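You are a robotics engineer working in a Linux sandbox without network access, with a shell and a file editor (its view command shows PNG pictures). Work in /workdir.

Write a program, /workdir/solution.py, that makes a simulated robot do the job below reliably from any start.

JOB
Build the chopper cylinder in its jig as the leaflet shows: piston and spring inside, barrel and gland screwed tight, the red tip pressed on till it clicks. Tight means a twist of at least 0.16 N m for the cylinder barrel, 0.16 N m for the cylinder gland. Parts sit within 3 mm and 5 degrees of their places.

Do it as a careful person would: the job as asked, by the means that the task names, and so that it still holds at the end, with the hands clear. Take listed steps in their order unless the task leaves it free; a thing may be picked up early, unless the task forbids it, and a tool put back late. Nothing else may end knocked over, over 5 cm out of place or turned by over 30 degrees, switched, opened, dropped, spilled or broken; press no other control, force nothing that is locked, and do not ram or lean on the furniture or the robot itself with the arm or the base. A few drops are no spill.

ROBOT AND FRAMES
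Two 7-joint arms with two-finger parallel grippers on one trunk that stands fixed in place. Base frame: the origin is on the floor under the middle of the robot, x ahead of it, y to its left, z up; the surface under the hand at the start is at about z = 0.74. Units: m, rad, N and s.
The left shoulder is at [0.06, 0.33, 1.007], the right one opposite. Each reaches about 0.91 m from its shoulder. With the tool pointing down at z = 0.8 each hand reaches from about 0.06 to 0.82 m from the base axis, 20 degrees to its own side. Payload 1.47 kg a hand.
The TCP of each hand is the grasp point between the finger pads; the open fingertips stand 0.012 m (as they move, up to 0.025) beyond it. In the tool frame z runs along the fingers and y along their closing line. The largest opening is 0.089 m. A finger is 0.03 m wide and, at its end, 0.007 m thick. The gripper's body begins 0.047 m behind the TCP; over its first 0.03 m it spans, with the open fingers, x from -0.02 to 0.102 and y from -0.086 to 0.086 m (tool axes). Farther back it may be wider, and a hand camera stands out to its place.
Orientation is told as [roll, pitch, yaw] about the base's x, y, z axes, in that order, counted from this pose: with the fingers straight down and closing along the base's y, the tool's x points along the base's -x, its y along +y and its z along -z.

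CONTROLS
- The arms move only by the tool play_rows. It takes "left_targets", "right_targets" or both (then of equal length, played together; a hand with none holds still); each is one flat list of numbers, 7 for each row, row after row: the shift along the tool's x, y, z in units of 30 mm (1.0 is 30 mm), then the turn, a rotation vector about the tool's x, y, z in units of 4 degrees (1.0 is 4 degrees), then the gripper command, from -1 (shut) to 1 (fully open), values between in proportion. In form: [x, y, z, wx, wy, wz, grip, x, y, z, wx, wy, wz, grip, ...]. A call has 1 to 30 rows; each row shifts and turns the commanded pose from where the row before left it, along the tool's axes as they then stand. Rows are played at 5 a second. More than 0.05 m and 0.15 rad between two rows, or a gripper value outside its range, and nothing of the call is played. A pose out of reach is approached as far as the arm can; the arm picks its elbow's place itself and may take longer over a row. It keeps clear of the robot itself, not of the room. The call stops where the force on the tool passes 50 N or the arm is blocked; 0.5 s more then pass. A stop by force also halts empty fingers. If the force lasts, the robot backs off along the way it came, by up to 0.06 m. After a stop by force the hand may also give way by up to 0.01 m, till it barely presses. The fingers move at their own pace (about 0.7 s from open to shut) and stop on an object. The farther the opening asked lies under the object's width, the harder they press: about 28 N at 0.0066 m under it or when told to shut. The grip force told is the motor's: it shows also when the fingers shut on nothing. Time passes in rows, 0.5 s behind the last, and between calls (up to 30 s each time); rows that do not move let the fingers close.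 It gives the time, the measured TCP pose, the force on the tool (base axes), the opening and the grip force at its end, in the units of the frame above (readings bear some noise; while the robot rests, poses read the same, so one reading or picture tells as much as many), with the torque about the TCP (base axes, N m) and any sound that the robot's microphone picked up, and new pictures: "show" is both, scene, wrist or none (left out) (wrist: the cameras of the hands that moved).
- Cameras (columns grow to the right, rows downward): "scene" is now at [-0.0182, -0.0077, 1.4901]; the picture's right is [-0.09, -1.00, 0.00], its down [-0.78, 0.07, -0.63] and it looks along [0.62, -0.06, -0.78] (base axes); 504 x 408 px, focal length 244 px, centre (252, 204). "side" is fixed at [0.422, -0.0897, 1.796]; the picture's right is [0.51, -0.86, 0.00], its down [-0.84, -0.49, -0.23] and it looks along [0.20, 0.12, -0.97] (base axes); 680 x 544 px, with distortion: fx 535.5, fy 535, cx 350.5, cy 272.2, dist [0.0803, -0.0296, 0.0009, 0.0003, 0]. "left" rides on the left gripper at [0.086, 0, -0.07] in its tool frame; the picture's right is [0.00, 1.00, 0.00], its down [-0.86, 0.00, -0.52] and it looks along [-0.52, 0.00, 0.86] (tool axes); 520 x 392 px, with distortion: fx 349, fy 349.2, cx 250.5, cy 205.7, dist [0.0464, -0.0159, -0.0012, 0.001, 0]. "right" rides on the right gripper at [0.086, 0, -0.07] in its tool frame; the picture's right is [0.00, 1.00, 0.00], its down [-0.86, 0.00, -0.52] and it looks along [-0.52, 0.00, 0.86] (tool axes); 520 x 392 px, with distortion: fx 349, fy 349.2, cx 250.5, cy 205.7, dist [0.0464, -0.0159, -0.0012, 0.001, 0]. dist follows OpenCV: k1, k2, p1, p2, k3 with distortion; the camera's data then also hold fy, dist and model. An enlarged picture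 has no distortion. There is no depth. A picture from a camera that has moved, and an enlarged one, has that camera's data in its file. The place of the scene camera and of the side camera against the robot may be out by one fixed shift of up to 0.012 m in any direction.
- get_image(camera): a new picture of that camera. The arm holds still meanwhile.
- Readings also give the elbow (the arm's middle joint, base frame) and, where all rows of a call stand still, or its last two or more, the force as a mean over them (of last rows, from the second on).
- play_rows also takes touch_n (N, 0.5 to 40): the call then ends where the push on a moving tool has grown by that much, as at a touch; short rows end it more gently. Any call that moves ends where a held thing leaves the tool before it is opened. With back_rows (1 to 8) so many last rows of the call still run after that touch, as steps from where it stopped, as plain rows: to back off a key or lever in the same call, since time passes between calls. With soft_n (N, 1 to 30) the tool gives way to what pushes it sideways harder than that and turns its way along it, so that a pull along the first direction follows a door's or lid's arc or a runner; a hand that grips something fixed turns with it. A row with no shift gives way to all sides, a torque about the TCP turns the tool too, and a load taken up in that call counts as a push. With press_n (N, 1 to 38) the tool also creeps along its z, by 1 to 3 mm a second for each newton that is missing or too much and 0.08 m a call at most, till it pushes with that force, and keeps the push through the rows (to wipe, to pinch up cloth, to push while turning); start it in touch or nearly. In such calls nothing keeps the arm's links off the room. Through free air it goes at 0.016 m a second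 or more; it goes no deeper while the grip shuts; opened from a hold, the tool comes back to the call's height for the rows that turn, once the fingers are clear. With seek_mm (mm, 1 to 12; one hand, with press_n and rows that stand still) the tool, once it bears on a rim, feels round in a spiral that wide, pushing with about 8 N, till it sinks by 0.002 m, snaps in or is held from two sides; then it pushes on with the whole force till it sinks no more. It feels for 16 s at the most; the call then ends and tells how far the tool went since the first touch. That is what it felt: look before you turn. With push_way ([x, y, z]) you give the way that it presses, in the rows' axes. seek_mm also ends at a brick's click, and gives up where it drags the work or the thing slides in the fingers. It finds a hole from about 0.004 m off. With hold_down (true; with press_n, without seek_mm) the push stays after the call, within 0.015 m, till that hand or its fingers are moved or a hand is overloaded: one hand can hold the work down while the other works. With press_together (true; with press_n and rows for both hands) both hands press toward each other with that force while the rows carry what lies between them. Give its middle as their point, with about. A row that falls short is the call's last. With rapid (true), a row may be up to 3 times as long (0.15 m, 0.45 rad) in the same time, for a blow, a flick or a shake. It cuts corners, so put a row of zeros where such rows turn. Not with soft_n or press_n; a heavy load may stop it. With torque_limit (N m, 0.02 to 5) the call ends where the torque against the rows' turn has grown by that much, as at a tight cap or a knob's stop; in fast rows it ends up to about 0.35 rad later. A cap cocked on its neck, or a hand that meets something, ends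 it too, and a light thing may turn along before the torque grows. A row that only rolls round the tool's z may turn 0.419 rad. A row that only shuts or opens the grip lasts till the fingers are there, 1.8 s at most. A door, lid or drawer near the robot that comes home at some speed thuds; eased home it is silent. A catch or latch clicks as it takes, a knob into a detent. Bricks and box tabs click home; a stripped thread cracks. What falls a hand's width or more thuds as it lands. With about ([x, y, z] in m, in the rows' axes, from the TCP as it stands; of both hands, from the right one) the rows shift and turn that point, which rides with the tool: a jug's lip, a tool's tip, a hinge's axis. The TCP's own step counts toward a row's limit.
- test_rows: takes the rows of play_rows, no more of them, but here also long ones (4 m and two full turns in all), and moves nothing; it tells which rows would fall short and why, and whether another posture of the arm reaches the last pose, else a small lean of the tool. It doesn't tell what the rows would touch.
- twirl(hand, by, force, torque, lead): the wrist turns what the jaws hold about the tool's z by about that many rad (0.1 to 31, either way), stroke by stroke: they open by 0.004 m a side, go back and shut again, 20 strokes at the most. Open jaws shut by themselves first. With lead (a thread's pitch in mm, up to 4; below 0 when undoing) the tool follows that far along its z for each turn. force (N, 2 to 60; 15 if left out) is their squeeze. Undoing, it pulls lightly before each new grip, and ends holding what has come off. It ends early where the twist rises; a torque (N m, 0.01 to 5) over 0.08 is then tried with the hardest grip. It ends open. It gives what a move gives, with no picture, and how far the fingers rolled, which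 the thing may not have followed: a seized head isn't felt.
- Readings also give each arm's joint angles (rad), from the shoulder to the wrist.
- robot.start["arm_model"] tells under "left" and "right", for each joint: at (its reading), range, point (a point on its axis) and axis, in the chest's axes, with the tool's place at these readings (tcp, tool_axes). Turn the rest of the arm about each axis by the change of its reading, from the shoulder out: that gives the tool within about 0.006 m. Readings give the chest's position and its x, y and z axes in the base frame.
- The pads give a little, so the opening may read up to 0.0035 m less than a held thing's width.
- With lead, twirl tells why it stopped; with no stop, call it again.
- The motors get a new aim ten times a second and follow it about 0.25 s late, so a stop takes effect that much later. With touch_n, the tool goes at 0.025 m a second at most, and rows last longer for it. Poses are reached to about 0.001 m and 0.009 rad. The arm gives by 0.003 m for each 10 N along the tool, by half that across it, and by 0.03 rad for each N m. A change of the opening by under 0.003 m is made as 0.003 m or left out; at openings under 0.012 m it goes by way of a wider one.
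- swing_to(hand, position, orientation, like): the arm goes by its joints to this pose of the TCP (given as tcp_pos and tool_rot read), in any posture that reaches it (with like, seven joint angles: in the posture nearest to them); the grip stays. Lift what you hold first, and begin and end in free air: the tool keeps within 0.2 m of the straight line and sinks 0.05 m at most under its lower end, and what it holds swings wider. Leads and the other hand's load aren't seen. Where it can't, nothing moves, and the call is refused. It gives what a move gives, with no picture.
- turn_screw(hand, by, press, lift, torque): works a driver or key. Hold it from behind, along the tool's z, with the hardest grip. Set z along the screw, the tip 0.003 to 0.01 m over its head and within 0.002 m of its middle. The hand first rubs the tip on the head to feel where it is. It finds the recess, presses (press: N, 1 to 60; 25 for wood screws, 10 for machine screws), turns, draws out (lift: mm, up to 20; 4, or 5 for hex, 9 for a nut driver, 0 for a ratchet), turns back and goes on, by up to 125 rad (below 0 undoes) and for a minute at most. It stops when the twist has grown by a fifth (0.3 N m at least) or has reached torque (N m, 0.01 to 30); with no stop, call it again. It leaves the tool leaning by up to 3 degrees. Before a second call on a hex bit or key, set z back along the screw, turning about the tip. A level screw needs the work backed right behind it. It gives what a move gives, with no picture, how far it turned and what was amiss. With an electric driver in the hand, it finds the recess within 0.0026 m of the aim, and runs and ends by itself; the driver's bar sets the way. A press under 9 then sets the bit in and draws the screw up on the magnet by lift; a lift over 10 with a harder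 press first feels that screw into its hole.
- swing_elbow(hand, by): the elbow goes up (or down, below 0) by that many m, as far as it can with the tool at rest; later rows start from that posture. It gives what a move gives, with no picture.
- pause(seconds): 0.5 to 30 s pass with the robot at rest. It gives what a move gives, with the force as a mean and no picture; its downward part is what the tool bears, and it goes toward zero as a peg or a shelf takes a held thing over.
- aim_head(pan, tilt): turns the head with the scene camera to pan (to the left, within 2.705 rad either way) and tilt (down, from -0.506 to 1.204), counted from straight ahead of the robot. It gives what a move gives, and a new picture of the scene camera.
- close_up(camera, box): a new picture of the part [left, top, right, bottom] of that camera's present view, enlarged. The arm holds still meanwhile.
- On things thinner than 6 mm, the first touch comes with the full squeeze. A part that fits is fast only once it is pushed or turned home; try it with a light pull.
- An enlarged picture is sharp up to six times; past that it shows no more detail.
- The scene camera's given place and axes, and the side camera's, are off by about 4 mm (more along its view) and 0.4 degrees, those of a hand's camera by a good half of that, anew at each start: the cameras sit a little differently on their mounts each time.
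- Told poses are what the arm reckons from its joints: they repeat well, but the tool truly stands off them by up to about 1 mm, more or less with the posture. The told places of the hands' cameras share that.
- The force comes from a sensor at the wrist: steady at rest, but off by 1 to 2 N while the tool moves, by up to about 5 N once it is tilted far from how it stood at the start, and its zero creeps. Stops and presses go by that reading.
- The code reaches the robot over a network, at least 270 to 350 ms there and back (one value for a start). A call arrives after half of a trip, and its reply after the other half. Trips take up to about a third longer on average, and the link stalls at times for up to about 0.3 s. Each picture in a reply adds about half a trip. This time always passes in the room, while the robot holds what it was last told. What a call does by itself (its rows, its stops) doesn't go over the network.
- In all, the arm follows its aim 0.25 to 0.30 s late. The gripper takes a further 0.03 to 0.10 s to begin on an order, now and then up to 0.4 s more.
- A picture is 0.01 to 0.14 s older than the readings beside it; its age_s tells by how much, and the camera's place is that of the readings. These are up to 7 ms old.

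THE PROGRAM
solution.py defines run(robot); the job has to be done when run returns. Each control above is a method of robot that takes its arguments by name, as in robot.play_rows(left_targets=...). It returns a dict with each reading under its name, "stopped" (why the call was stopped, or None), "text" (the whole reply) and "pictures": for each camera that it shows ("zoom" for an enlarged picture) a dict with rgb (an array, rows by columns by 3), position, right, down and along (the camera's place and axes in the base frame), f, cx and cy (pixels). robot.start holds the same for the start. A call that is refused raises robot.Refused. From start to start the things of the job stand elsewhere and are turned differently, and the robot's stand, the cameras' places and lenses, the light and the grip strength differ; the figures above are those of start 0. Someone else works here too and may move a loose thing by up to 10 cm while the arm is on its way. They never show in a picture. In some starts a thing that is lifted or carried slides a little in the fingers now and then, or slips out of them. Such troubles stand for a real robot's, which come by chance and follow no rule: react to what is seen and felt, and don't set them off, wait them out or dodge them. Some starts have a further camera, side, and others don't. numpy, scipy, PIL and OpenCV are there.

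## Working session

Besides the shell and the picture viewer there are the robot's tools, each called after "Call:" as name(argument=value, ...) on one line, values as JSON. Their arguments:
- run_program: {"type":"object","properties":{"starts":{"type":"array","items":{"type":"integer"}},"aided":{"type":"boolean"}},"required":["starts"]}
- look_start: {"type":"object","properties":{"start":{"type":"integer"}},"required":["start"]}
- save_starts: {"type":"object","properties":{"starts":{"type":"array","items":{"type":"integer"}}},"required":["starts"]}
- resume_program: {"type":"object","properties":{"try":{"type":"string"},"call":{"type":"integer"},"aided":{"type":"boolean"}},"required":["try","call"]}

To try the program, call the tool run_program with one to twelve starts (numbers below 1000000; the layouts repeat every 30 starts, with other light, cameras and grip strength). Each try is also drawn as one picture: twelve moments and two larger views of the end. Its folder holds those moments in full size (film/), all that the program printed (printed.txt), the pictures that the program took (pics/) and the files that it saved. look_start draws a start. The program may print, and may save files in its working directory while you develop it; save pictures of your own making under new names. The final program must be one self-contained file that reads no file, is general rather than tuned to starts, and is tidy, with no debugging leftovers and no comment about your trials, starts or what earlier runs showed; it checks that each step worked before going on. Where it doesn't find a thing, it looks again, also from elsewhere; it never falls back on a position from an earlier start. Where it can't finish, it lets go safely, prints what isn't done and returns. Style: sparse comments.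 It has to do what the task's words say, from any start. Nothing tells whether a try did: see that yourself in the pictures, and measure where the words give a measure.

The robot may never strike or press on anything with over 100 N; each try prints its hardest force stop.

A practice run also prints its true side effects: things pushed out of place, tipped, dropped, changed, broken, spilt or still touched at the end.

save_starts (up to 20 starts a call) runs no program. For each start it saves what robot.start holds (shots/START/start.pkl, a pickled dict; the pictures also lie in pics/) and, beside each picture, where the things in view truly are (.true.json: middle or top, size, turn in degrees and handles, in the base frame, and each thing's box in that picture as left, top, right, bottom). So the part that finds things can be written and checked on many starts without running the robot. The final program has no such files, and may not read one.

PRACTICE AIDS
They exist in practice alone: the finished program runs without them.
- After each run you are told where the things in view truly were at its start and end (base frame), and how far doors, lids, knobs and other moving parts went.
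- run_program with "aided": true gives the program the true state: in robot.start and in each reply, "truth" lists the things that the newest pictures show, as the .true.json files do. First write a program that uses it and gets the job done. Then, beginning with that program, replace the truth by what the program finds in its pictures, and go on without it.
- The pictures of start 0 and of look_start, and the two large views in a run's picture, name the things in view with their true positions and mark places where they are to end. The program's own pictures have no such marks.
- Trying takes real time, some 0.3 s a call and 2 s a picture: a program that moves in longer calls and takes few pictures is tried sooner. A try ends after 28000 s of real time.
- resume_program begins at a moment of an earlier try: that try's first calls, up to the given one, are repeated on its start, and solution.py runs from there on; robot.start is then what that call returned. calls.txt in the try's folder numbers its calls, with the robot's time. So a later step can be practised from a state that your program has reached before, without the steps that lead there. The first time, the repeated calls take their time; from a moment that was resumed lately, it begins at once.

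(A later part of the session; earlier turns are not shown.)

View /workdir/m.png

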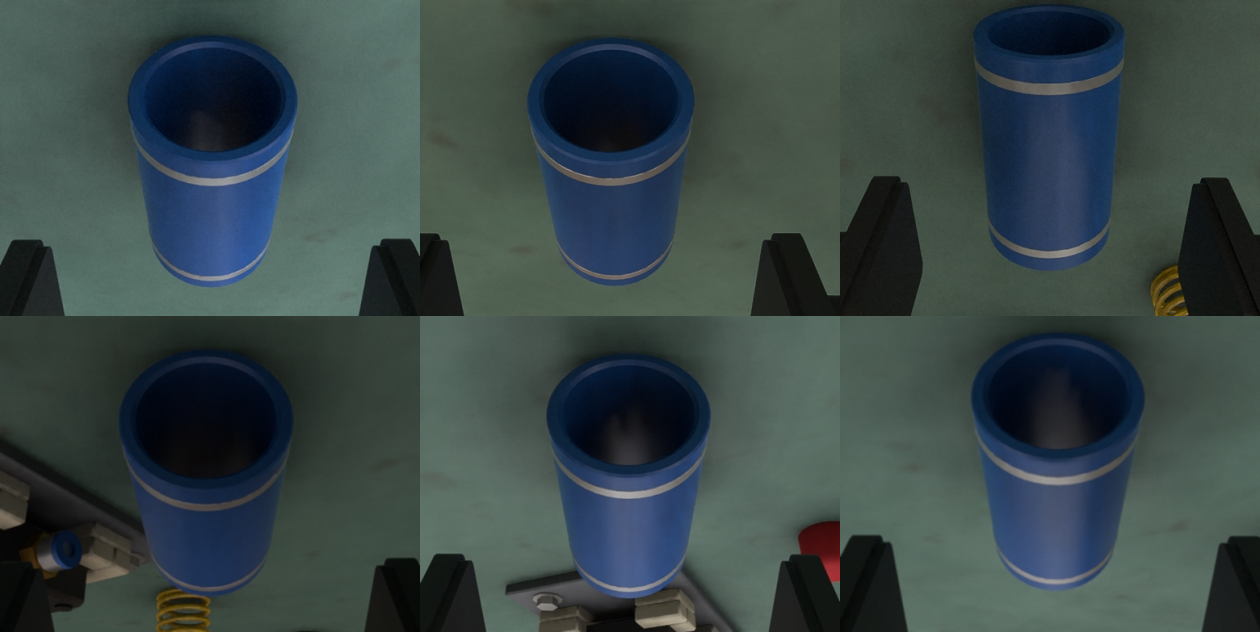

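```bash
cd /workdir; ls; ls runs | tail -30; cat src/1_geometry.py
```

```text
__pycache__
build.sh
core.py
dev
m.png
m2.png
mont.py
pics
reach.py
runs
shots
solution.py
src
start0
summ.py
005_start0
006_start0
007_start0
008_start0
009_start0
010_start0
010_start21
011_start1
011_start11
011_start14
011_start21
011_start28
011_start3
011_start6
011_start9
012_start21
013_start0
013_start1
014_start0
014_start1
014_start2
014_start3
015_start20
015_start21
015_start4
015_start5
015_start6
015_start7
015_start8
015_start9
"""Builds the chopper cylinder in its jig: barrel, piston, spring, gland, tip."""
from collections import namedtuple
from itertools import product

import cv2
import numpy as np
from scipy.optimize import least_squares
from scipy.spatial.transform import Rotation

UP = np.array([0.0, 0.0, 1.0])
TOOL_DOWN = np.diag([-1.0, 1.0, -1.0])
TABLE = 0.74
BOSS_TOP = TABLE + 0.044
ROD_TOP = BOSS_TOP + 0.104
SAFE = TABLE + 0.12
OPEN = 0.0888
PITCH = 0.0015
TWIST_NEEDED, TWIST_AIMED = 0.16, 0.25

Pose = namedtuple("Pose", "base axis")
Part = namedtuple("Part", "height solid outline colour width bare waist rim seat home")

# solid: (radius, from, to) cylinders along the axis. outline: (radius, height) rings that bound the colour.
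# width: across the grip. bare: length left free under the fingers. waist: where it is taken when it lies.
# rim, seat, home: height of its base over the boss as it enters, as it is let go, and in the end.
PARTS = {
    "barrel": Part(0.070, [(0.020, 0, 0.070)], [(0.0198, 0.0005), (0.0198, 0.0695)],
                   "blue", 0.040, 0.044, 0.035, 0.0, -0.005, -0.010),
    "piston": Part(0.104, [(0.0155, 0, 0.014), (0.006, 0.014, 0.104)], [(0.0156, 0.0095), (0.0156, 0.0135)],
                   "yellow", 0.012, 0.078, 0.045, 0.060, 0.0, 0.0),
    "spring": Part(0.036, [(0.014, 0, 0.036)], [(0.0139, 0.0012), (0.0139, 0.0348)],
                   "yellow", 0.028, 0.018, 0.018, 0.060, 0.045, 0.014),
    "gland": Part(0.0255, [(0.0155, 0, 0.008), (0.022, 0.008, 0.0255)], [(0.0217, 0.015), (0.0217, 0.022)],
                  "grey", 0.0424, 0.007, 0.015, 0.104, 0.057, 0.052),
    "tip": Part(0.018, [(0.011, 0, 0.018)], [(0.0109, 0.0017), (0.0109, 0.0153), (0.0101, 0.0172), (0.0082, 0.018)],
                "red", 0.022, 0.003, 0.009, 0.104, 0.100, 0.094),
}
REVERSIBLE = ("barrel", "spring")
SEAL = [(0.0091, 0.0255)]
BOSS = [(0.0158, -0.010), (0.0158, -0.0027), (0.0134, 0.0)]
# Half length, half width and top of the jig's plate and of the clamped foot.
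JIG = [(0.064, 0.042, TABLE + 0.017), (0.037, 0.042, TABLE + 0.036)]


class Trouble(Exception):
    """A step did not work out."""


def turn(vector):
    return Rotation.from_rotvec(vector).as_matrix()


def rotvec(matrix):
    return Rotation.from_matrix(matrix).as_rotvec()


def unit(v):
    return v / np.linalg.norm(v)


def heading(angle):
    return np.array([np.cos(angle), np.sin(angle), 0.0])


def tool_axes(yaw, lean=0.0):
    """Tool pointing down and leaning toward yaw; a positive lean lowers the hand's camera."""
    return turn(UP * yaw) @ turn([0.0, -lean, 0.0]) @ TOOL_DOWN


YAWS = np.linspace(0, 2 * np.pi, 24, endpoint=False)
COMPASS = np.array([heading(a)[:2] for a in np.linspace(0, 2 * np.pi, 48, endpoint=False)])


def ring_points(rings, pose):
    a = unit(np.cross(pose.axis, [0.31, 0.57, 0.76]))
    circle = COMPASS @ np.array([a, np.cross(pose.axis, a)])
    return np.vstack([pose.base + z * pose.axis + r * circle for r, z in rings])


def solid_rings(name):
    return [(r, z) for r, low, high in PARTS[name].solid for z in (low, high)]


def middle(name, pose):
    return pose.base + pose.axis * PARTS[name].height / 2


def reversed_pose(name, pose):
    return Pose(pose.base + pose.axis * PARTS[name].height, -pose.axis)


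def resting(name, xy, axis):
    """The pose of a part on the bench top with its middle over xy."""
    base = np.r_[xy, 0.0] - axis * PARTS[name].height / 2
    lowest = min(z * axis[2] - r * np.hypot(*axis[:2]) for r, z in solid_rings(name))
    return Pose(np.r_[base[:2], TABLE - lowest], axis)


def stance(pose):
    return "upright" if pose.axis[2] > 0.7 else "inverted" if pose.axis[2] < -0.7 else "lying"


def upright_lean(held):
    """The lean of the tool at which a held part stands upright."""
    return np.arctan2(-held.axis[0], -held.axis[2])


def finger_reach(opening):
    """How far the fingertips stand beyond the TCP; they move on an arc."""
    return np.sqrt(0.055 ** 2 - (opening / 2 - 0.009) ** 2) - 0.030


def hand_spheres(opening):
    """Spheres (x, y, z, radius) in the tool frame that cover fingers, body, camera and wrist."""
    tip, half = finger_reach(opening), opening / 2
    balls = []
    for side in (-1, 1):
        for x in (-0.0125, 0.0, 0.0125):
            balls += [(x, side * (half + y), tip - z, r) for y, z, r in
                      ((0.0035, 0.003, 0.003), (0.005, 0.013, 0.005), (0.007, 0.025, 0.007))]
        for x in (-0.008, 0.008):
            balls += [(x, side * (half + 0.011), tip - 0.042, 0.013), (x, side * (half + 0.018), tip - 0.062, 0.018)]
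        balls += [(0, side * (half / 2 + 0.043), -0.068, 0.024), (0, side * 0.025, -0.10, 0.042)]
        balls += [(x, side * 0.009, z, 0.010) for x in (0.078, 0.096) for z in (-0.066, -0.088)]
    balls += [(0, 0, -0.065, 0.018), (0.06, 0, -0.115, 0.016)]
    balls += [(0, 0, z, 0.048) for z in (-0.14, -0.18, -0.22, -0.26)]
    return np.array(balls)


def part_spheres(name, pose):
    balls = []
    for r, low, high in PARTS[name].solid:
        inset = min(0.7 * r, (high - low) / 2)
        for z in np.linspace(low + inset, high - inset, 1 + int((high - low) / 0.02)):
            balls.append((*(pose.base + z * pose.axis), 1.1 * r))
    return np.array(balls)


class Arm:
    """Kinematics of one arm; every method takes and gives a batch."""

    def __init__(self, model, chest):
        self.at = np.array(model["at"])
        self.limits = np.array(model["range"])
        self.points = np.array(model["point"]) + chest
        self.axes = np.array([unit(np.array(a)) for a in model["axis"]])
        self.tcp = np.array(model["tcp"]) + chest
        self.tool = Rotation.from_matrix(np.array(model["tool_axes"]).T).as_matrix()
        self.shoulder = self.points[0]

    def forward(self, q):
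        n = len(q)
        R, t = np.tile(np.eye(3), (n, 1, 1)), np.zeros((n, 3))
        points, axes = np.empty((n, 7, 3)), np.empty((n, 7, 3))
        for i in range(7):
            points[:, i], axes[:, i] = R @ self.points[i] + t, R @ self.axes[i]
            R = R @ turn(np.outer(q[:, i] - self.at[i], self.axes[i]))
            t = points[:, i] - R @ self.points[i]
        return R @ self.tcp + t, R @ self.tool, points, axes

    def seed(self, p, R):
        """Elbow-up postures that face the given tool poses."""
        out = p - 0.2 * R[:, :, 2] - self.shoulder
        q = np.tile([0.0, 0.3, 0.0, 1.8, 0.0, 1.0, 0.0], (len(p), 1))
        q[:, 0] = np.arctan2(out[:, 1], out[:, 0]) * self.axes[0, 2]
        _, now, _, axes = self.forward(q)
        a, b = now[:, :, 1], R[:, :, 1]
        q[:, 6] = np.arctan2(np.sum(np.cross(a, b) * axes[:, 6], 1), np.sum(a * b, 1))
        return q

    def inverse(self, p, R, q=None):
        """Joint angles for tool poses, and a cost that is infinite where the arm can't work."""
        q = self.seed(p, R) if q is None else q.copy()
        pull = np.array([0, 0, 1e-4, 0, 0.6e-4, 0, 0])
        for _ in range(30):
            at, axes_now, points, axes = self.forward(q)
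            error = np.hstack([p - at, 0.3 * rotvec(R @ axes_now.transpose(0, 2, 1))])
            Jt = np.concatenate([np.cross(axes, at[:, None] - points), 0.3 * axes], 2)
            A = Jt @ Jt.transpose(0, 2, 1) + np.diag(pull + 3e-4)
            step = np.linalg.solve(A, Jt @ error[:, :, None] - (pull * q)[:, :, None])[:, :, 0]
            q += step * np.minimum(1, 0.4 / (np.abs(step).max(1, keepdims=True) + 1e-9))
        q[:, 6] = (q[:, 6] + np.pi) % (2 * np.pi) - np.pi
        room = np.minimum(q - self.limits[:, 0], self.limits[:, 1] - q).min(1)
        stretch = np.linalg.norm(points[:, 4] - self.shoulder, axis=1)
        elbow_up = points[:, 3, 2] > (self.shoulder[2] + points[:, 4, 2]) / 2
        good = (np.linalg.norm(error, axis=1) < 0.002) & (room > 0.2) & (stretch < 0.642) & elbow_up
        cost = (np.maximum(0, stretch - 0.625) / 0.017) ** 2 + 2 * np.maximum(0, 0.5 - room)
        cost += 0.5 * q[:, 2] ** 2 + 0.3 * q[:, 4] ** 2
        return q, np.where(good, cost, np.inf)

    def spheres(self, q, balls):
        """Centres and radii of the spheres that cover the forearm and the given tool-frame spheres."""
        p, R, points, _ = self.forward(q)
        hand = p[:, None] + balls[:, :3] @ R.transpose(0, 2, 1)
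        elbow, wrist, flange = points[:, 3], points[:, 4], p - 0.25 * R[:, :, 2]
        links = [wrist + (elbow - wrist) * s for s in (0, 0.2, 0.4, 0.6, 0.8, 1)] + [(wrist + flange) / 2]
        return np.concatenate([hand, np.stack(links, 1)], 1), np.r_[balls[:, 3], [0.055] * 4, 0.07, 0.07, 0.055]
```

```bash
cd /workdir; cat src/2_vision.py
```

```text
def disc(radius):
    size = 2 * max(1, int(round(radius))) + 1
    return cv2.getStructuringElement(cv2.MORPH_ELLIPSE, (size, size))


def opened(mask, radius):
    return cv2.morphologyEx(mask.astype(np.uint8), cv2.MORPH_OPEN, disc(radius)) > 0


def blobs(mask, smallest, bridge=0.0):
    """Convex outlines of the patches in a mask, largest first; gaps up to twice bridge are spanned."""
    mask = mask.astype(np.uint8)
    count, labels = cv2.connectedComponents(cv2.dilate(mask, disc(bridge)) if bridge else mask)
    labels[mask == 0] = 0
    sizes = np.bincount(labels[mask > 0], minlength=count)
    return [cv2.convexHull(cv2.findNonZero((labels == i).astype(np.uint8)))[:, 0].astype(float)
            for i in np.argsort(-sizes)[:24] if sizes[i] >= max(smallest, 8)]


def centre_of(hull):
    return (hull.min(0) + hull.max(0)) / 2


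def white_balance(rgb):
    """Channel gains that bring the green bench top to a standard colour."""
    pixels = cv2.blur(rgb, (5, 5))[::4, ::4].reshape(-1, 3).astype(float)
    r, g, b = pixels.T
    green = (g > 1.07 * r) & (g > b) & (g > 35)
    return np.array([80.0, 100.0, 88.5]) / np.median(pixels[green] if green.sum() > 200 else pixels, 0)


class Lens(namedtuple("Lens", "position axes f centre")):
    """A pinhole camera; the columns of axes are the picture's right, down and line of sight."""

    @classmethod
    def of(cls, picture):
        axes = np.array([picture["right"], picture["down"], picture["along"]]).T
        return cls(np.array(picture["position"]), axes, picture["f"], np.array([picture["cx"], picture["cy"]]))

    def corrected(self, error):
        return self._replace(position=self.position + self.axes @ error[:3], axes=self.axes @ turn(error[3:]))

    def matrix(self):
        return np.array([[self.f, 0, self.centre[0]], [0, self.f, self.centre[1]], [0, 0, 1]]) @ self.axes.T

    def project(self, points):
        local = (points - self.position) @ self.axes
        return self.centre + self.f * local[..., :2] / np.maximum(local[..., 2:], 1e-3)

    def on_plane(self, pixel, z):
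        ray = self.axes @ np.r_[(pixel - self.centre) / self.f, 1.0]
        return self.position + ray * (z - self.position[2]) / min(ray[2], -1e-3)

    def scale(self, point):
        """Pixels per metre at a point."""
        return self.f / max((point - self.position) @ self.axes[:, 2], 0.02)

    def misfit(self, hull, rings, pose):
        """How far an outline lies outside a body's, in millimetres, in each direction of the picture."""
        model = self.project(ring_points(rings, pose))
        return 1000 * ((hull @ COMPASS.T).max(0) + 0.3 - (model @ COMPASS.T).max(0)) / self.scale(pose.base)

    def fit(self, hull, rings, pose_of, guess, stiffness=0.0):
        """The mean misfit and the pose_of(parameters) that match an outline best."""
        guess = np.array(guess, float)
        grain = max(0.3, 700 / self.scale(pose_of(guess).base))

        def residual(step):
            return np.r_[self.misfit(hull, rings, pose_of(guess + step)), stiffness * step]

        step = least_squares(residual, 0 * guess, loss="soft_l1", f_scale=grain, x_scale="jac", max_nfev=25).x
        pose = pose_of(guess + step)
        return np.abs(self.misfit(hull, rings, pose)).mean(), pose


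class View:
    """A colour-balanced picture with its lens."""

    def __init__(self, rgb, lens, gains):
        self.lens = lens
        rgb = cv2.GaussianBlur(rgb.astype(np.float32), (0, 0), 0.9) * gains.astype(np.float32)
        self.light = rgb.mean(2)
        r, g, b = np.moveaxis(np.log(rgb + 6), 2, 0)
        green = (g - (r + b) / 2 > 0.085) & (g - r > 0.07) & (b - g < 0.1)
        self.masks = {
            "green": green,
            "blue": (b - g > 0.20) & (b - r > 0.45),
            "red": (r - g > 0.45) & (r - b > 0.45) & (g - b < 0.35),
            "yellow": (g - b > 0.50) & (r - g > -0.08),
            "grey": ~green & (np.abs(r - g) < 0.2) & (np.abs(b - g) < 0.2),
        }

    def cover(self, points, margin=0.0):
        """The pixels that the convex body of some points hides, with a margin in metres."""
        hull = cv2.convexHull(np.clip(self.lens.project(points), -5000, 5000).astype(np.int32))
        mask = cv2.fillConvexPoly(np.zeros(self.light.shape, np.uint8), hull, 1)
        if margin > 0:
            cv2.polylines(mask, [hull], True, 1, max(1, int(2 * margin * self.lens.scale(points.mean(0)))))
        return mask > 0

    def sample(self, image, points):
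        pixels = self.lens.project(points.reshape(1, -1, 3)).astype(np.float32)
        return cv2.remap(image.astype(np.float32), pixels, None, cv2.INTER_LINEAR)[0]

    def patches(self, name, allowed, near):
        """Outlines of the patches in a part's colour."""
        part, scale = PARTS[name], self.lens.scale(near)
        mask = self.masks[part.colour] & allowed
        if name == "gland":
            mask = opened(mask & (self.light > 70), 0.002 * scale)
        return blobs(mask, (0.009 * scale) ** 2, 0.0025 * scale if name in REVERSIBLE else 0)

    def boss(self, near):
        """Outline and top centre of the light disc on the black foot, or None."""
        def standing(xy):
            return Pose(np.r_[xy, BOSS_TOP], UP)

        found, scale = [], self.lens.scale(near)
        for hull in blobs(opened(self.masks["grey"] & (self.light > 85), 0.002 * scale), (0.02 * scale) ** 2):
            misfit, pose = self.lens.fit(hull, BOSS, standing, self.lens.on_plane(centre_of(hull), BOSS_TOP)[:2])
            around = self.sample(self.light, ring_points([(0.0225, -0.010)], pose))
            if misfit < 2.5 and np.percentile(around, 65) < 70:
                whole = (self.light > 1.25 * np.median(around)) & self.cover(ring_points(BOSS, pose), 0.004)
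                for hull in blobs(opened(whole, 0.002 * scale), 0)[:1]:
                    found.append((*self.lens.fit(hull, BOSS, standing, pose.base[:2]), hull))
        if found:
            _, pose, hull = min(found, key=lambda f: f[0])
            return hull, pose.base

    def seal(self, pose):
        """Outline of the dark ring on top of a gland that stands near this pose, or None."""
        top = self.cover(ring_points([(0.017, 0.024)], pose))
        if top.sum() < 50:
            return None
        dark = top & (self.light < 0.5 * np.percentile(self.light[top], 80))
        found = blobs(dark, (0.008 * self.lens.scale(pose.base)) ** 2)
        return found[0] if found else None

    def explain(self, name, hull):
        """The misfit and the resting pose of a part that explain an outline best."""
        part = PARTS[name]
        xy = self.lens.on_plane(centre_of(hull), TABLE + np.mean([z for _, z in part.outline]))[:2]
        fits = [self.lens.fit(hull, part.outline, lambda x: resting(name, x, UP), xy)]
        if name in REVERSIBLE:
            xy = self.lens.on_plane(centre_of(hull), TABLE + part.width / 2)[:2]

            def lying(x):
                return resting(name, x[:2], heading(x[2]))

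            guess = min((np.r_[xy, a] for a in YAWS[:12]),
                        key=lambda x: np.abs(self.lens.misfit(hull, part.outline, lying(x))).mean())
            fits.append(self.lens.fit(hull, part.outline, lying, guess))
        return min(fits, key=lambda f: f[0])


class Camera:
    """Takes undistorted, enlarged pictures and keeps what is known of its mount."""

    def __init__(self, link, name):
        picture = link.readings["pictures"][name]
        self.link, self.name = link, name
        self.size = np.array(picture["rgb"].shape[1::-1])
        self.gains = white_balance(picture["rgb"])
        self.error = np.zeros(6)

    def shoot(self, pixels=None):
        """The picture and told lens of a box around some pixels, or of the whole view."""
        low, high = np.zeros(2), self.size
        if pixels is not None:
            span = self.size * np.clip((np.ptp(pixels, axis=0) / self.size).max(), 1 / 6, 1)
            low = np.clip(centre_of(pixels) - span / 2, 0, self.size - span)
            high = low + span
        box = [int(round(v)) for v in (*low, *high)]
        picture = self.link.call("close_up", camera=self.name, box=box)["pictures"]["zoom"]
        return picture["rgb"], Lens.of(picture)

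    def view(self, pixels=None):
        rgb, lens = self.shoot(pixels)
        if pixels is None:
            self.gains = white_balance(rgb)
        return View(rgb, lens.corrected(self.error), self.gains)


class Bench:
    """What stands where: the jig, the parts, and big things such as the leaflet."""

    NEAR, FAR, SIDE, GRAIN = 0.22, 1.10, 0.56, 0.00125

    def __init__(self):
        self.parts, self.built = {}, []
        self.boss = self.jig_axes = self.map = self.walls = self.top = None

    def stitch(self, shots, shift):
        """One straight-down view of the bench top from several pictures taken at one place."""
        position = shots[0][1].position
        axes = np.array([[0.0, -1, 0], [-1, 0, 0], [0, 0, -1]])
        centre = np.array([self.SIDE - position[1], self.FAR - position[0]]) / self.GRAIN
        lens = Lens(position + shift, axes, (position[2] - TABLE) / self.GRAIN, centre)
        size = (int(2 * self.SIDE / self.GRAIN), int((self.FAR - self.NEAR) / self.GRAIN))
        rgb = np.zeros((size[1], size[0], 3), np.uint8)
        for tile, tile_lens in shots:
            warp = lens.matrix() @ np.linalg.inv(tile_lens.matrix())
            cv2.warpPerspective(tile, warp, size, rgb, borderMode=cv2.BORDER_TRANSPARENT)
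        return View(rgb, lens, white_balance(rgb))

    def chart(self, view):
        """Maps the distance to big things at the back and to the edges of the bench top."""
        solid = ~view.masks["green"]
        big = cv2.dilate(opened(solid, 0.05 / self.GRAIN).astype(np.uint8), disc(0.03 / self.GRAIN)) > 0
        big = opened(big & solid & ~self.jig_cover(view, 0.02), 0.01 / self.GRAIN).astype(np.uint8)
        big[[0, -1]] = 1
        self.top = cv2.distanceTransform(1 - big, cv2.DIST_L2, 5) * self.GRAIN
        big[int((self.FAR - 0.5) / self.GRAIN):] = 0
        outside, inside = (cv2.distanceTransform(m, cv2.DIST_L2, 5) for m in (1 - big, big))
        self.map, self.walls = view.lens, (outside - inside) * self.GRAIN

    def place_jig(self, view, boss):
        """Turns the jig's plate about the boss till it matches the picture."""
        grid = np.array(list(product(np.linspace(-0.06, 0.06, 25), np.linspace(-0.035, 0.035, 15), [-0.034])))
        turns = [turn(UP * a) for a in np.radians(np.arange(0, 180, 3))]
        green = [view.sample(view.masks["green"], boss + grid @ R.T).mean() for R in turns]
        self.boss, self.jig_axes = boss, turns[int(np.argmin(green))]

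    def shift(self, by):
        """Moves all that the head has seen, to agree with a closer look."""
        self.boss, self.map = self.boss + by, self.map._replace(position=self.map.position + by)
        self.parts = {name: pose._replace(base=pose.base + by) for name, pose in self.parts.items()}

    def jig_cover(self, view, margin):
        cover = np.zeros(view.light.shape, bool)
        for length, width, top in JIG:
            corners = np.array(list(product((-length, length), (-width, width), (TABLE, top))))
            cover |= view.cover(corners @ self.jig_axes.T + self.boss * [1, 1, 0], margin)
        return cover

    def lookup(self, chart, points):
        """The value of a chart under each point."""
        flat = np.concatenate([points[..., :2], np.full(points.shape[:-1] + (1,), TABLE)], -1)
        column, row = np.moveaxis(self.map.project(flat).astype(int), -1, 0)
        return chart[row.clip(0, chart.shape[0] - 1), column.clip(0, chart.shape[1] - 1)]

    def clearance(self, centres, radii, skip=()):
        """The smallest gap between each set of spheres and the things on the bench."""
        height = centres[..., 2] - TABLE
        gap = np.where(height < 1.2 * radii, -1.0, 1.0)
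        if self.map is None:
            return gap.min(-1)
        # The leaflet leans back, so there is more room higher up.
        wall = self.lookup(self.walls, centres - 0.25 * height[..., None] * [1, 0, 0]) - 0.012
        gap = np.minimum(gap, np.maximum(wall, height - 0.28))
        local = np.abs((centres - self.boss) @ self.jig_axes)
        for length, width, top in JIG:
            beyond = np.stack([local[..., 0] - length, local[..., 1] - width, centres[..., 2] - top], -1)
            gap = np.minimum(gap, np.linalg.norm(np.maximum(beyond, 0), axis=-1))
        for name, pose in self.parts.items():
            if name not in skip:
                offset = centres - pose.base
                along = offset @ pose.axis
                out = np.linalg.norm(offset - along[..., None] * pose.axis, axis=-1)
                for r, low, high in PARTS[name].solid:
                    ends = np.maximum(np.maximum(low - along, along - high), 0)
                    gap = np.minimum(gap, np.hypot(np.maximum(out - r, 0), ends))
        return (gap - radii).min(-1)

    def spot(self, view, name, near):
        """The pose of a loose part in a view, or None."""
        colour, limits = PARTS[name].colour, np.array(view.light.shape[::-1]) - 2
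        alike = [other for other in PARTS if PARTS[other].colour == colour]
        allowed = ~self.jig_cover(view, 0.004) if name == "gland" else np.ones(view.light.shape, bool)
        for other in set(alike) & set(self.built):
            allowed &= ~view.cover(ring_points(solid_rings(other), self.parts[other]), 0.004)
        found = []
        for hull in view.patches(name, allowed, near):
            under = view.lens.on_plane(centre_of(hull), TABLE + 0.015)
            size = np.ptp(hull, axis=0).max() / view.lens.scale(under)
            if 0.012 < size < 0.12 and hull.min() > 1 and (hull < limits).all() and self.lookup(self.walls, under) > 0:
                fits = {other: view.explain(other, hull) for other in alike if other not in self.built}
                misfit, pose = fits[name]
                if misfit < (2.8 if name == "gland" else 1.5) and misfit <= min(fit[0] for fit in fits.values()):
                    moved = np.linalg.norm(under - self.parts[name].base) if name in self.parts else 0
                    found.append((misfit + 5 * min(moved, 0.2), pose))
        return min(found, key=lambda f: f[0])[1] if found else None
```

```bash
cd /workdir; cat src/3_hand.py
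```

```text
class Link:
    """Calls the robot and keeps its newest readings."""

    def __init__(self, robot):
        self.robot, self.readings = robot, dict(robot.start)

    def call(self, tool, **arguments):
        reply = getattr(self.robot, tool)(**arguments)
        self.readings.update(reply)
        return reply


class Hand:
    """One arm with its gripper and camera."""

    PARKED = np.array([-0.86, -0.65, 0.0, 2.52, 0.0, 1.28])

    def __init__(self, link, bench, side):
        start = link.readings
        self.link, self.bench, self.side = link, bench, side
        self.arm = Arm(start["arm_model"][side], np.array(start["chest position"]))
        self.camera = Camera(link, side)
        lens, (p, R) = Lens.of(start["pictures"][side]), self.pose()
        self.mount = lens._replace(position=(lens.position - p) @ R, axes=R.T @ lens.axes)
        self.opening = OPEN
        self.part = self.held = self.boss = None
        self.heard = ""

    def read(self, what):
        return np.array(self.link.readings[f"{self.side}_{what}"])

    def pose(self):
        return self.read("tcp_pos"), Rotation.from_euler("xyz", self.read("tool_rot")).as_matrix() @ TOOL_DOWN

    def joints(self):
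        return self.read("joint angles")

    def holds(self, name):
        return abs(self.read("gripper_width") - PARTS[name].width + 0.001) < 0.0035

    def held_pose(self):
        p, R = self.pose()
        return Pose(p + R @ self.held.base, R @ self.held.axis)

    def view(self, points=None):
        """A picture from the hand's camera, enlarged around some points if they are given."""
        p, R = self.pose()
        return self.camera.view(None if points is None else self.mount.project((points - p) @ R))

    def act(self, tool, **arguments):
        """Runs one motion call and tells whether it was stopped."""
        reply = self.link.call(tool, **arguments)
        self.heard += "".join(line for line in reply["text"].splitlines() if "heard" in line)
        if self.part and not self.holds(self.part):
            name, self.bench.parts[self.part] = self.part, resting(self.part, self.pose()[0][:2], UP)
            self.part = self.held = None
            raise Trouble(f"the {name} slipped out of the fingers")
        return bool(reply["stopped"])

    def row(self, shift=(0, 0, 0), spin=(0, 0, 0)):
        grip = np.clip(2 * self.opening / OPEN - 1, -1, 1)
        return [float(v) for v in (*np.divide(shift, 0.03), *np.degrees(spin) / 4, grip)]

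    def rows(self, path, step=0.03):
        """Rows that lead from the present pose through the poses of a path."""
        (p, R), rows = self.pose(), []
        for goal, axes in path:
            spin = rotvec(R.T @ axes)
            n = int(max(np.linalg.norm(goal - p) / step, np.linalg.norm(spin) / 0.148)) + 1
            rows += [self.row((goal - p) @ R @ turn(spin * i / n) / n, spin / n) for i in range(n)]
            p, R = goal, axes
        return rows

    def play(self, rows, **guards):
        for first in range(0, len(rows), 30):
            if self.act("play_rows", **{f"{self.side}_targets": sum(rows[first:first + 30], [])}, **guards):
                return True
        return False

    def move(self, p, R=None, step=0.03, **guards):
        return self.play(self.rows([(p, self.pose()[1] if R is None else R)], step), **guards)

    def approach(self, p, R=None):
        """A straight move near things, which must neither touch nor fall short."""
        if self.move(p, R, touch_n=5):
            raise Trouble("the hand met something on its way")
        if np.linalg.norm(self.pose()[0] - p) > 0.004:
            raise Trouble("the arm fell short")

    def jaws(self, opening):
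        self.opening = min(opening, OPEN)
        self.play([self.row()])

    def press(self, force, rows=6, **options):
        """Pushes straight down, whatever the tool's lean."""
        way = [float(v) for v in -self.pose()[1][2]]
        self.play([self.row()] * rows, press_n=force, push_way=way, **options)

    def balls(self):
        if self.part:
            return np.vstack([hand_spheres(PARTS[self.part].width), part_spheres(self.part, self.held)])
        return hand_spheres(self.opening)

    def rate(self, tracks, axes, opening, skip=()):
        """For tracks of straight moves: the posture at the start of each, and a cost for reach and room."""
        balls = hand_spheres(opening)
        first, cost = self.arm.inverse(tracks[:, 0], axes)
        q, gap = first.copy(), np.full(len(first), 1.0)
        for k in range(tracks.shape[1]):
            live = np.isfinite(cost)
            if not live.any():
                break
            after, more = self.arm.inverse(tracks[live, k], axes[live], q[live]) if k else (q[live], cost[live])
            for s in (0.25, 0.5, 0.75, 1.0) if k else (1.0,):
                spheres = self.arm.spheres(q[live] + s * (after - q[live]), balls)
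                gap[live] = np.minimum(gap[live], self.bench.clearance(*spheres, skip))
            jump = np.abs(after - q[live]).max(1) > 1.0
            cost[live], q[live] = np.where(jump, np.inf, np.maximum(cost[live], more)), after
        return first, np.where(gap > 0.003, cost + 2 * np.maximum(0, 1 - gap / 0.025) ** 2, np.inf)

    def effort(self, q):
        far = np.abs(q - self.joints()).max(1)
        return 0.08 * far + 0.3 * (far > 0.25)

    def route(self, goal):
        """Postures that lead to a goal with room to spare; the shoulder lifts and the elbow folds as needed."""
        start, balls = self.joints(), self.balls()

        def gaps(q):
            return self.bench.clearance(*self.arm.spheres(q, balls))

        ends = gaps(np.array([start, goal]))
        best = (-np.inf, None)
        detours = product((0.08, 0.16, 0.3, 0.5), (0, 0.25, 0.5), ((0.5,), (0.15, 0.85), (0, 1)))
        for lift, fold, shares in [(0, 0, ()), *detours]:
            stops = [start + s * (goal - start) + [0, -lift, 0, fold, 0, -0.5 * fold, 0] for s in shares] + [goal]
            if any((q > self.arm.limits[:, 1] - 0.05).any() for q in stops[:-1]):
                continue
            q = np.vstack([np.linspace(a, b, 25) for a, b in zip([start] + stops, stops)])
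            p = self.arm.forward(q)[0]
            wanted = np.minimum(ends[0] + 0.2 * np.linalg.norm(p - p[0], axis=1),
                                ends[1] + 0.2 * np.linalg.norm(p - p[-1], axis=1)).clip(None, 0.03) - 0.003
            spare = (gaps(q) - wanted).min()
            if spare >= 0:
                return stops
            best = max(best, (spare, stops), key=lambda b: b[0])
        if best[0] < -0.018:
            raise Trouble("there is no clear way for the arm")
        return best[1]

    def swing(self, q, splits=3):
        p, R = (v[0] for v in self.arm.forward(q[None])[:2])
        angles = Rotation.from_matrix(R @ TOOL_DOWN).as_euler("xyz")
        try:
            stopped = self.act("swing_to", hand=self.side, position=p.tolist(), orientation=angles.tolist(),
                               like=q.tolist())
        except self.link.robot.Refused:
            stopped = not splits and self.move(p, R)
            if splits:
                self.swing((self.joints() + q) / 2, splits - 1)
                self.swing(q, splits - 1)
        if stopped:
            raise Trouble("the arm was stopped on its way")

    def travel(self, goal):
        if np.abs(goal - self.joints()).max() > 0.02:
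            for q in self.route(goal):
                self.swing(q)

    def park(self):
        if np.abs(self.joints()[:6] - self.PARKED).max() > 0.2:
            self.travel(np.r_[self.PARKED, np.clip(self.joints()[6], -2.0, 2.0)])
```

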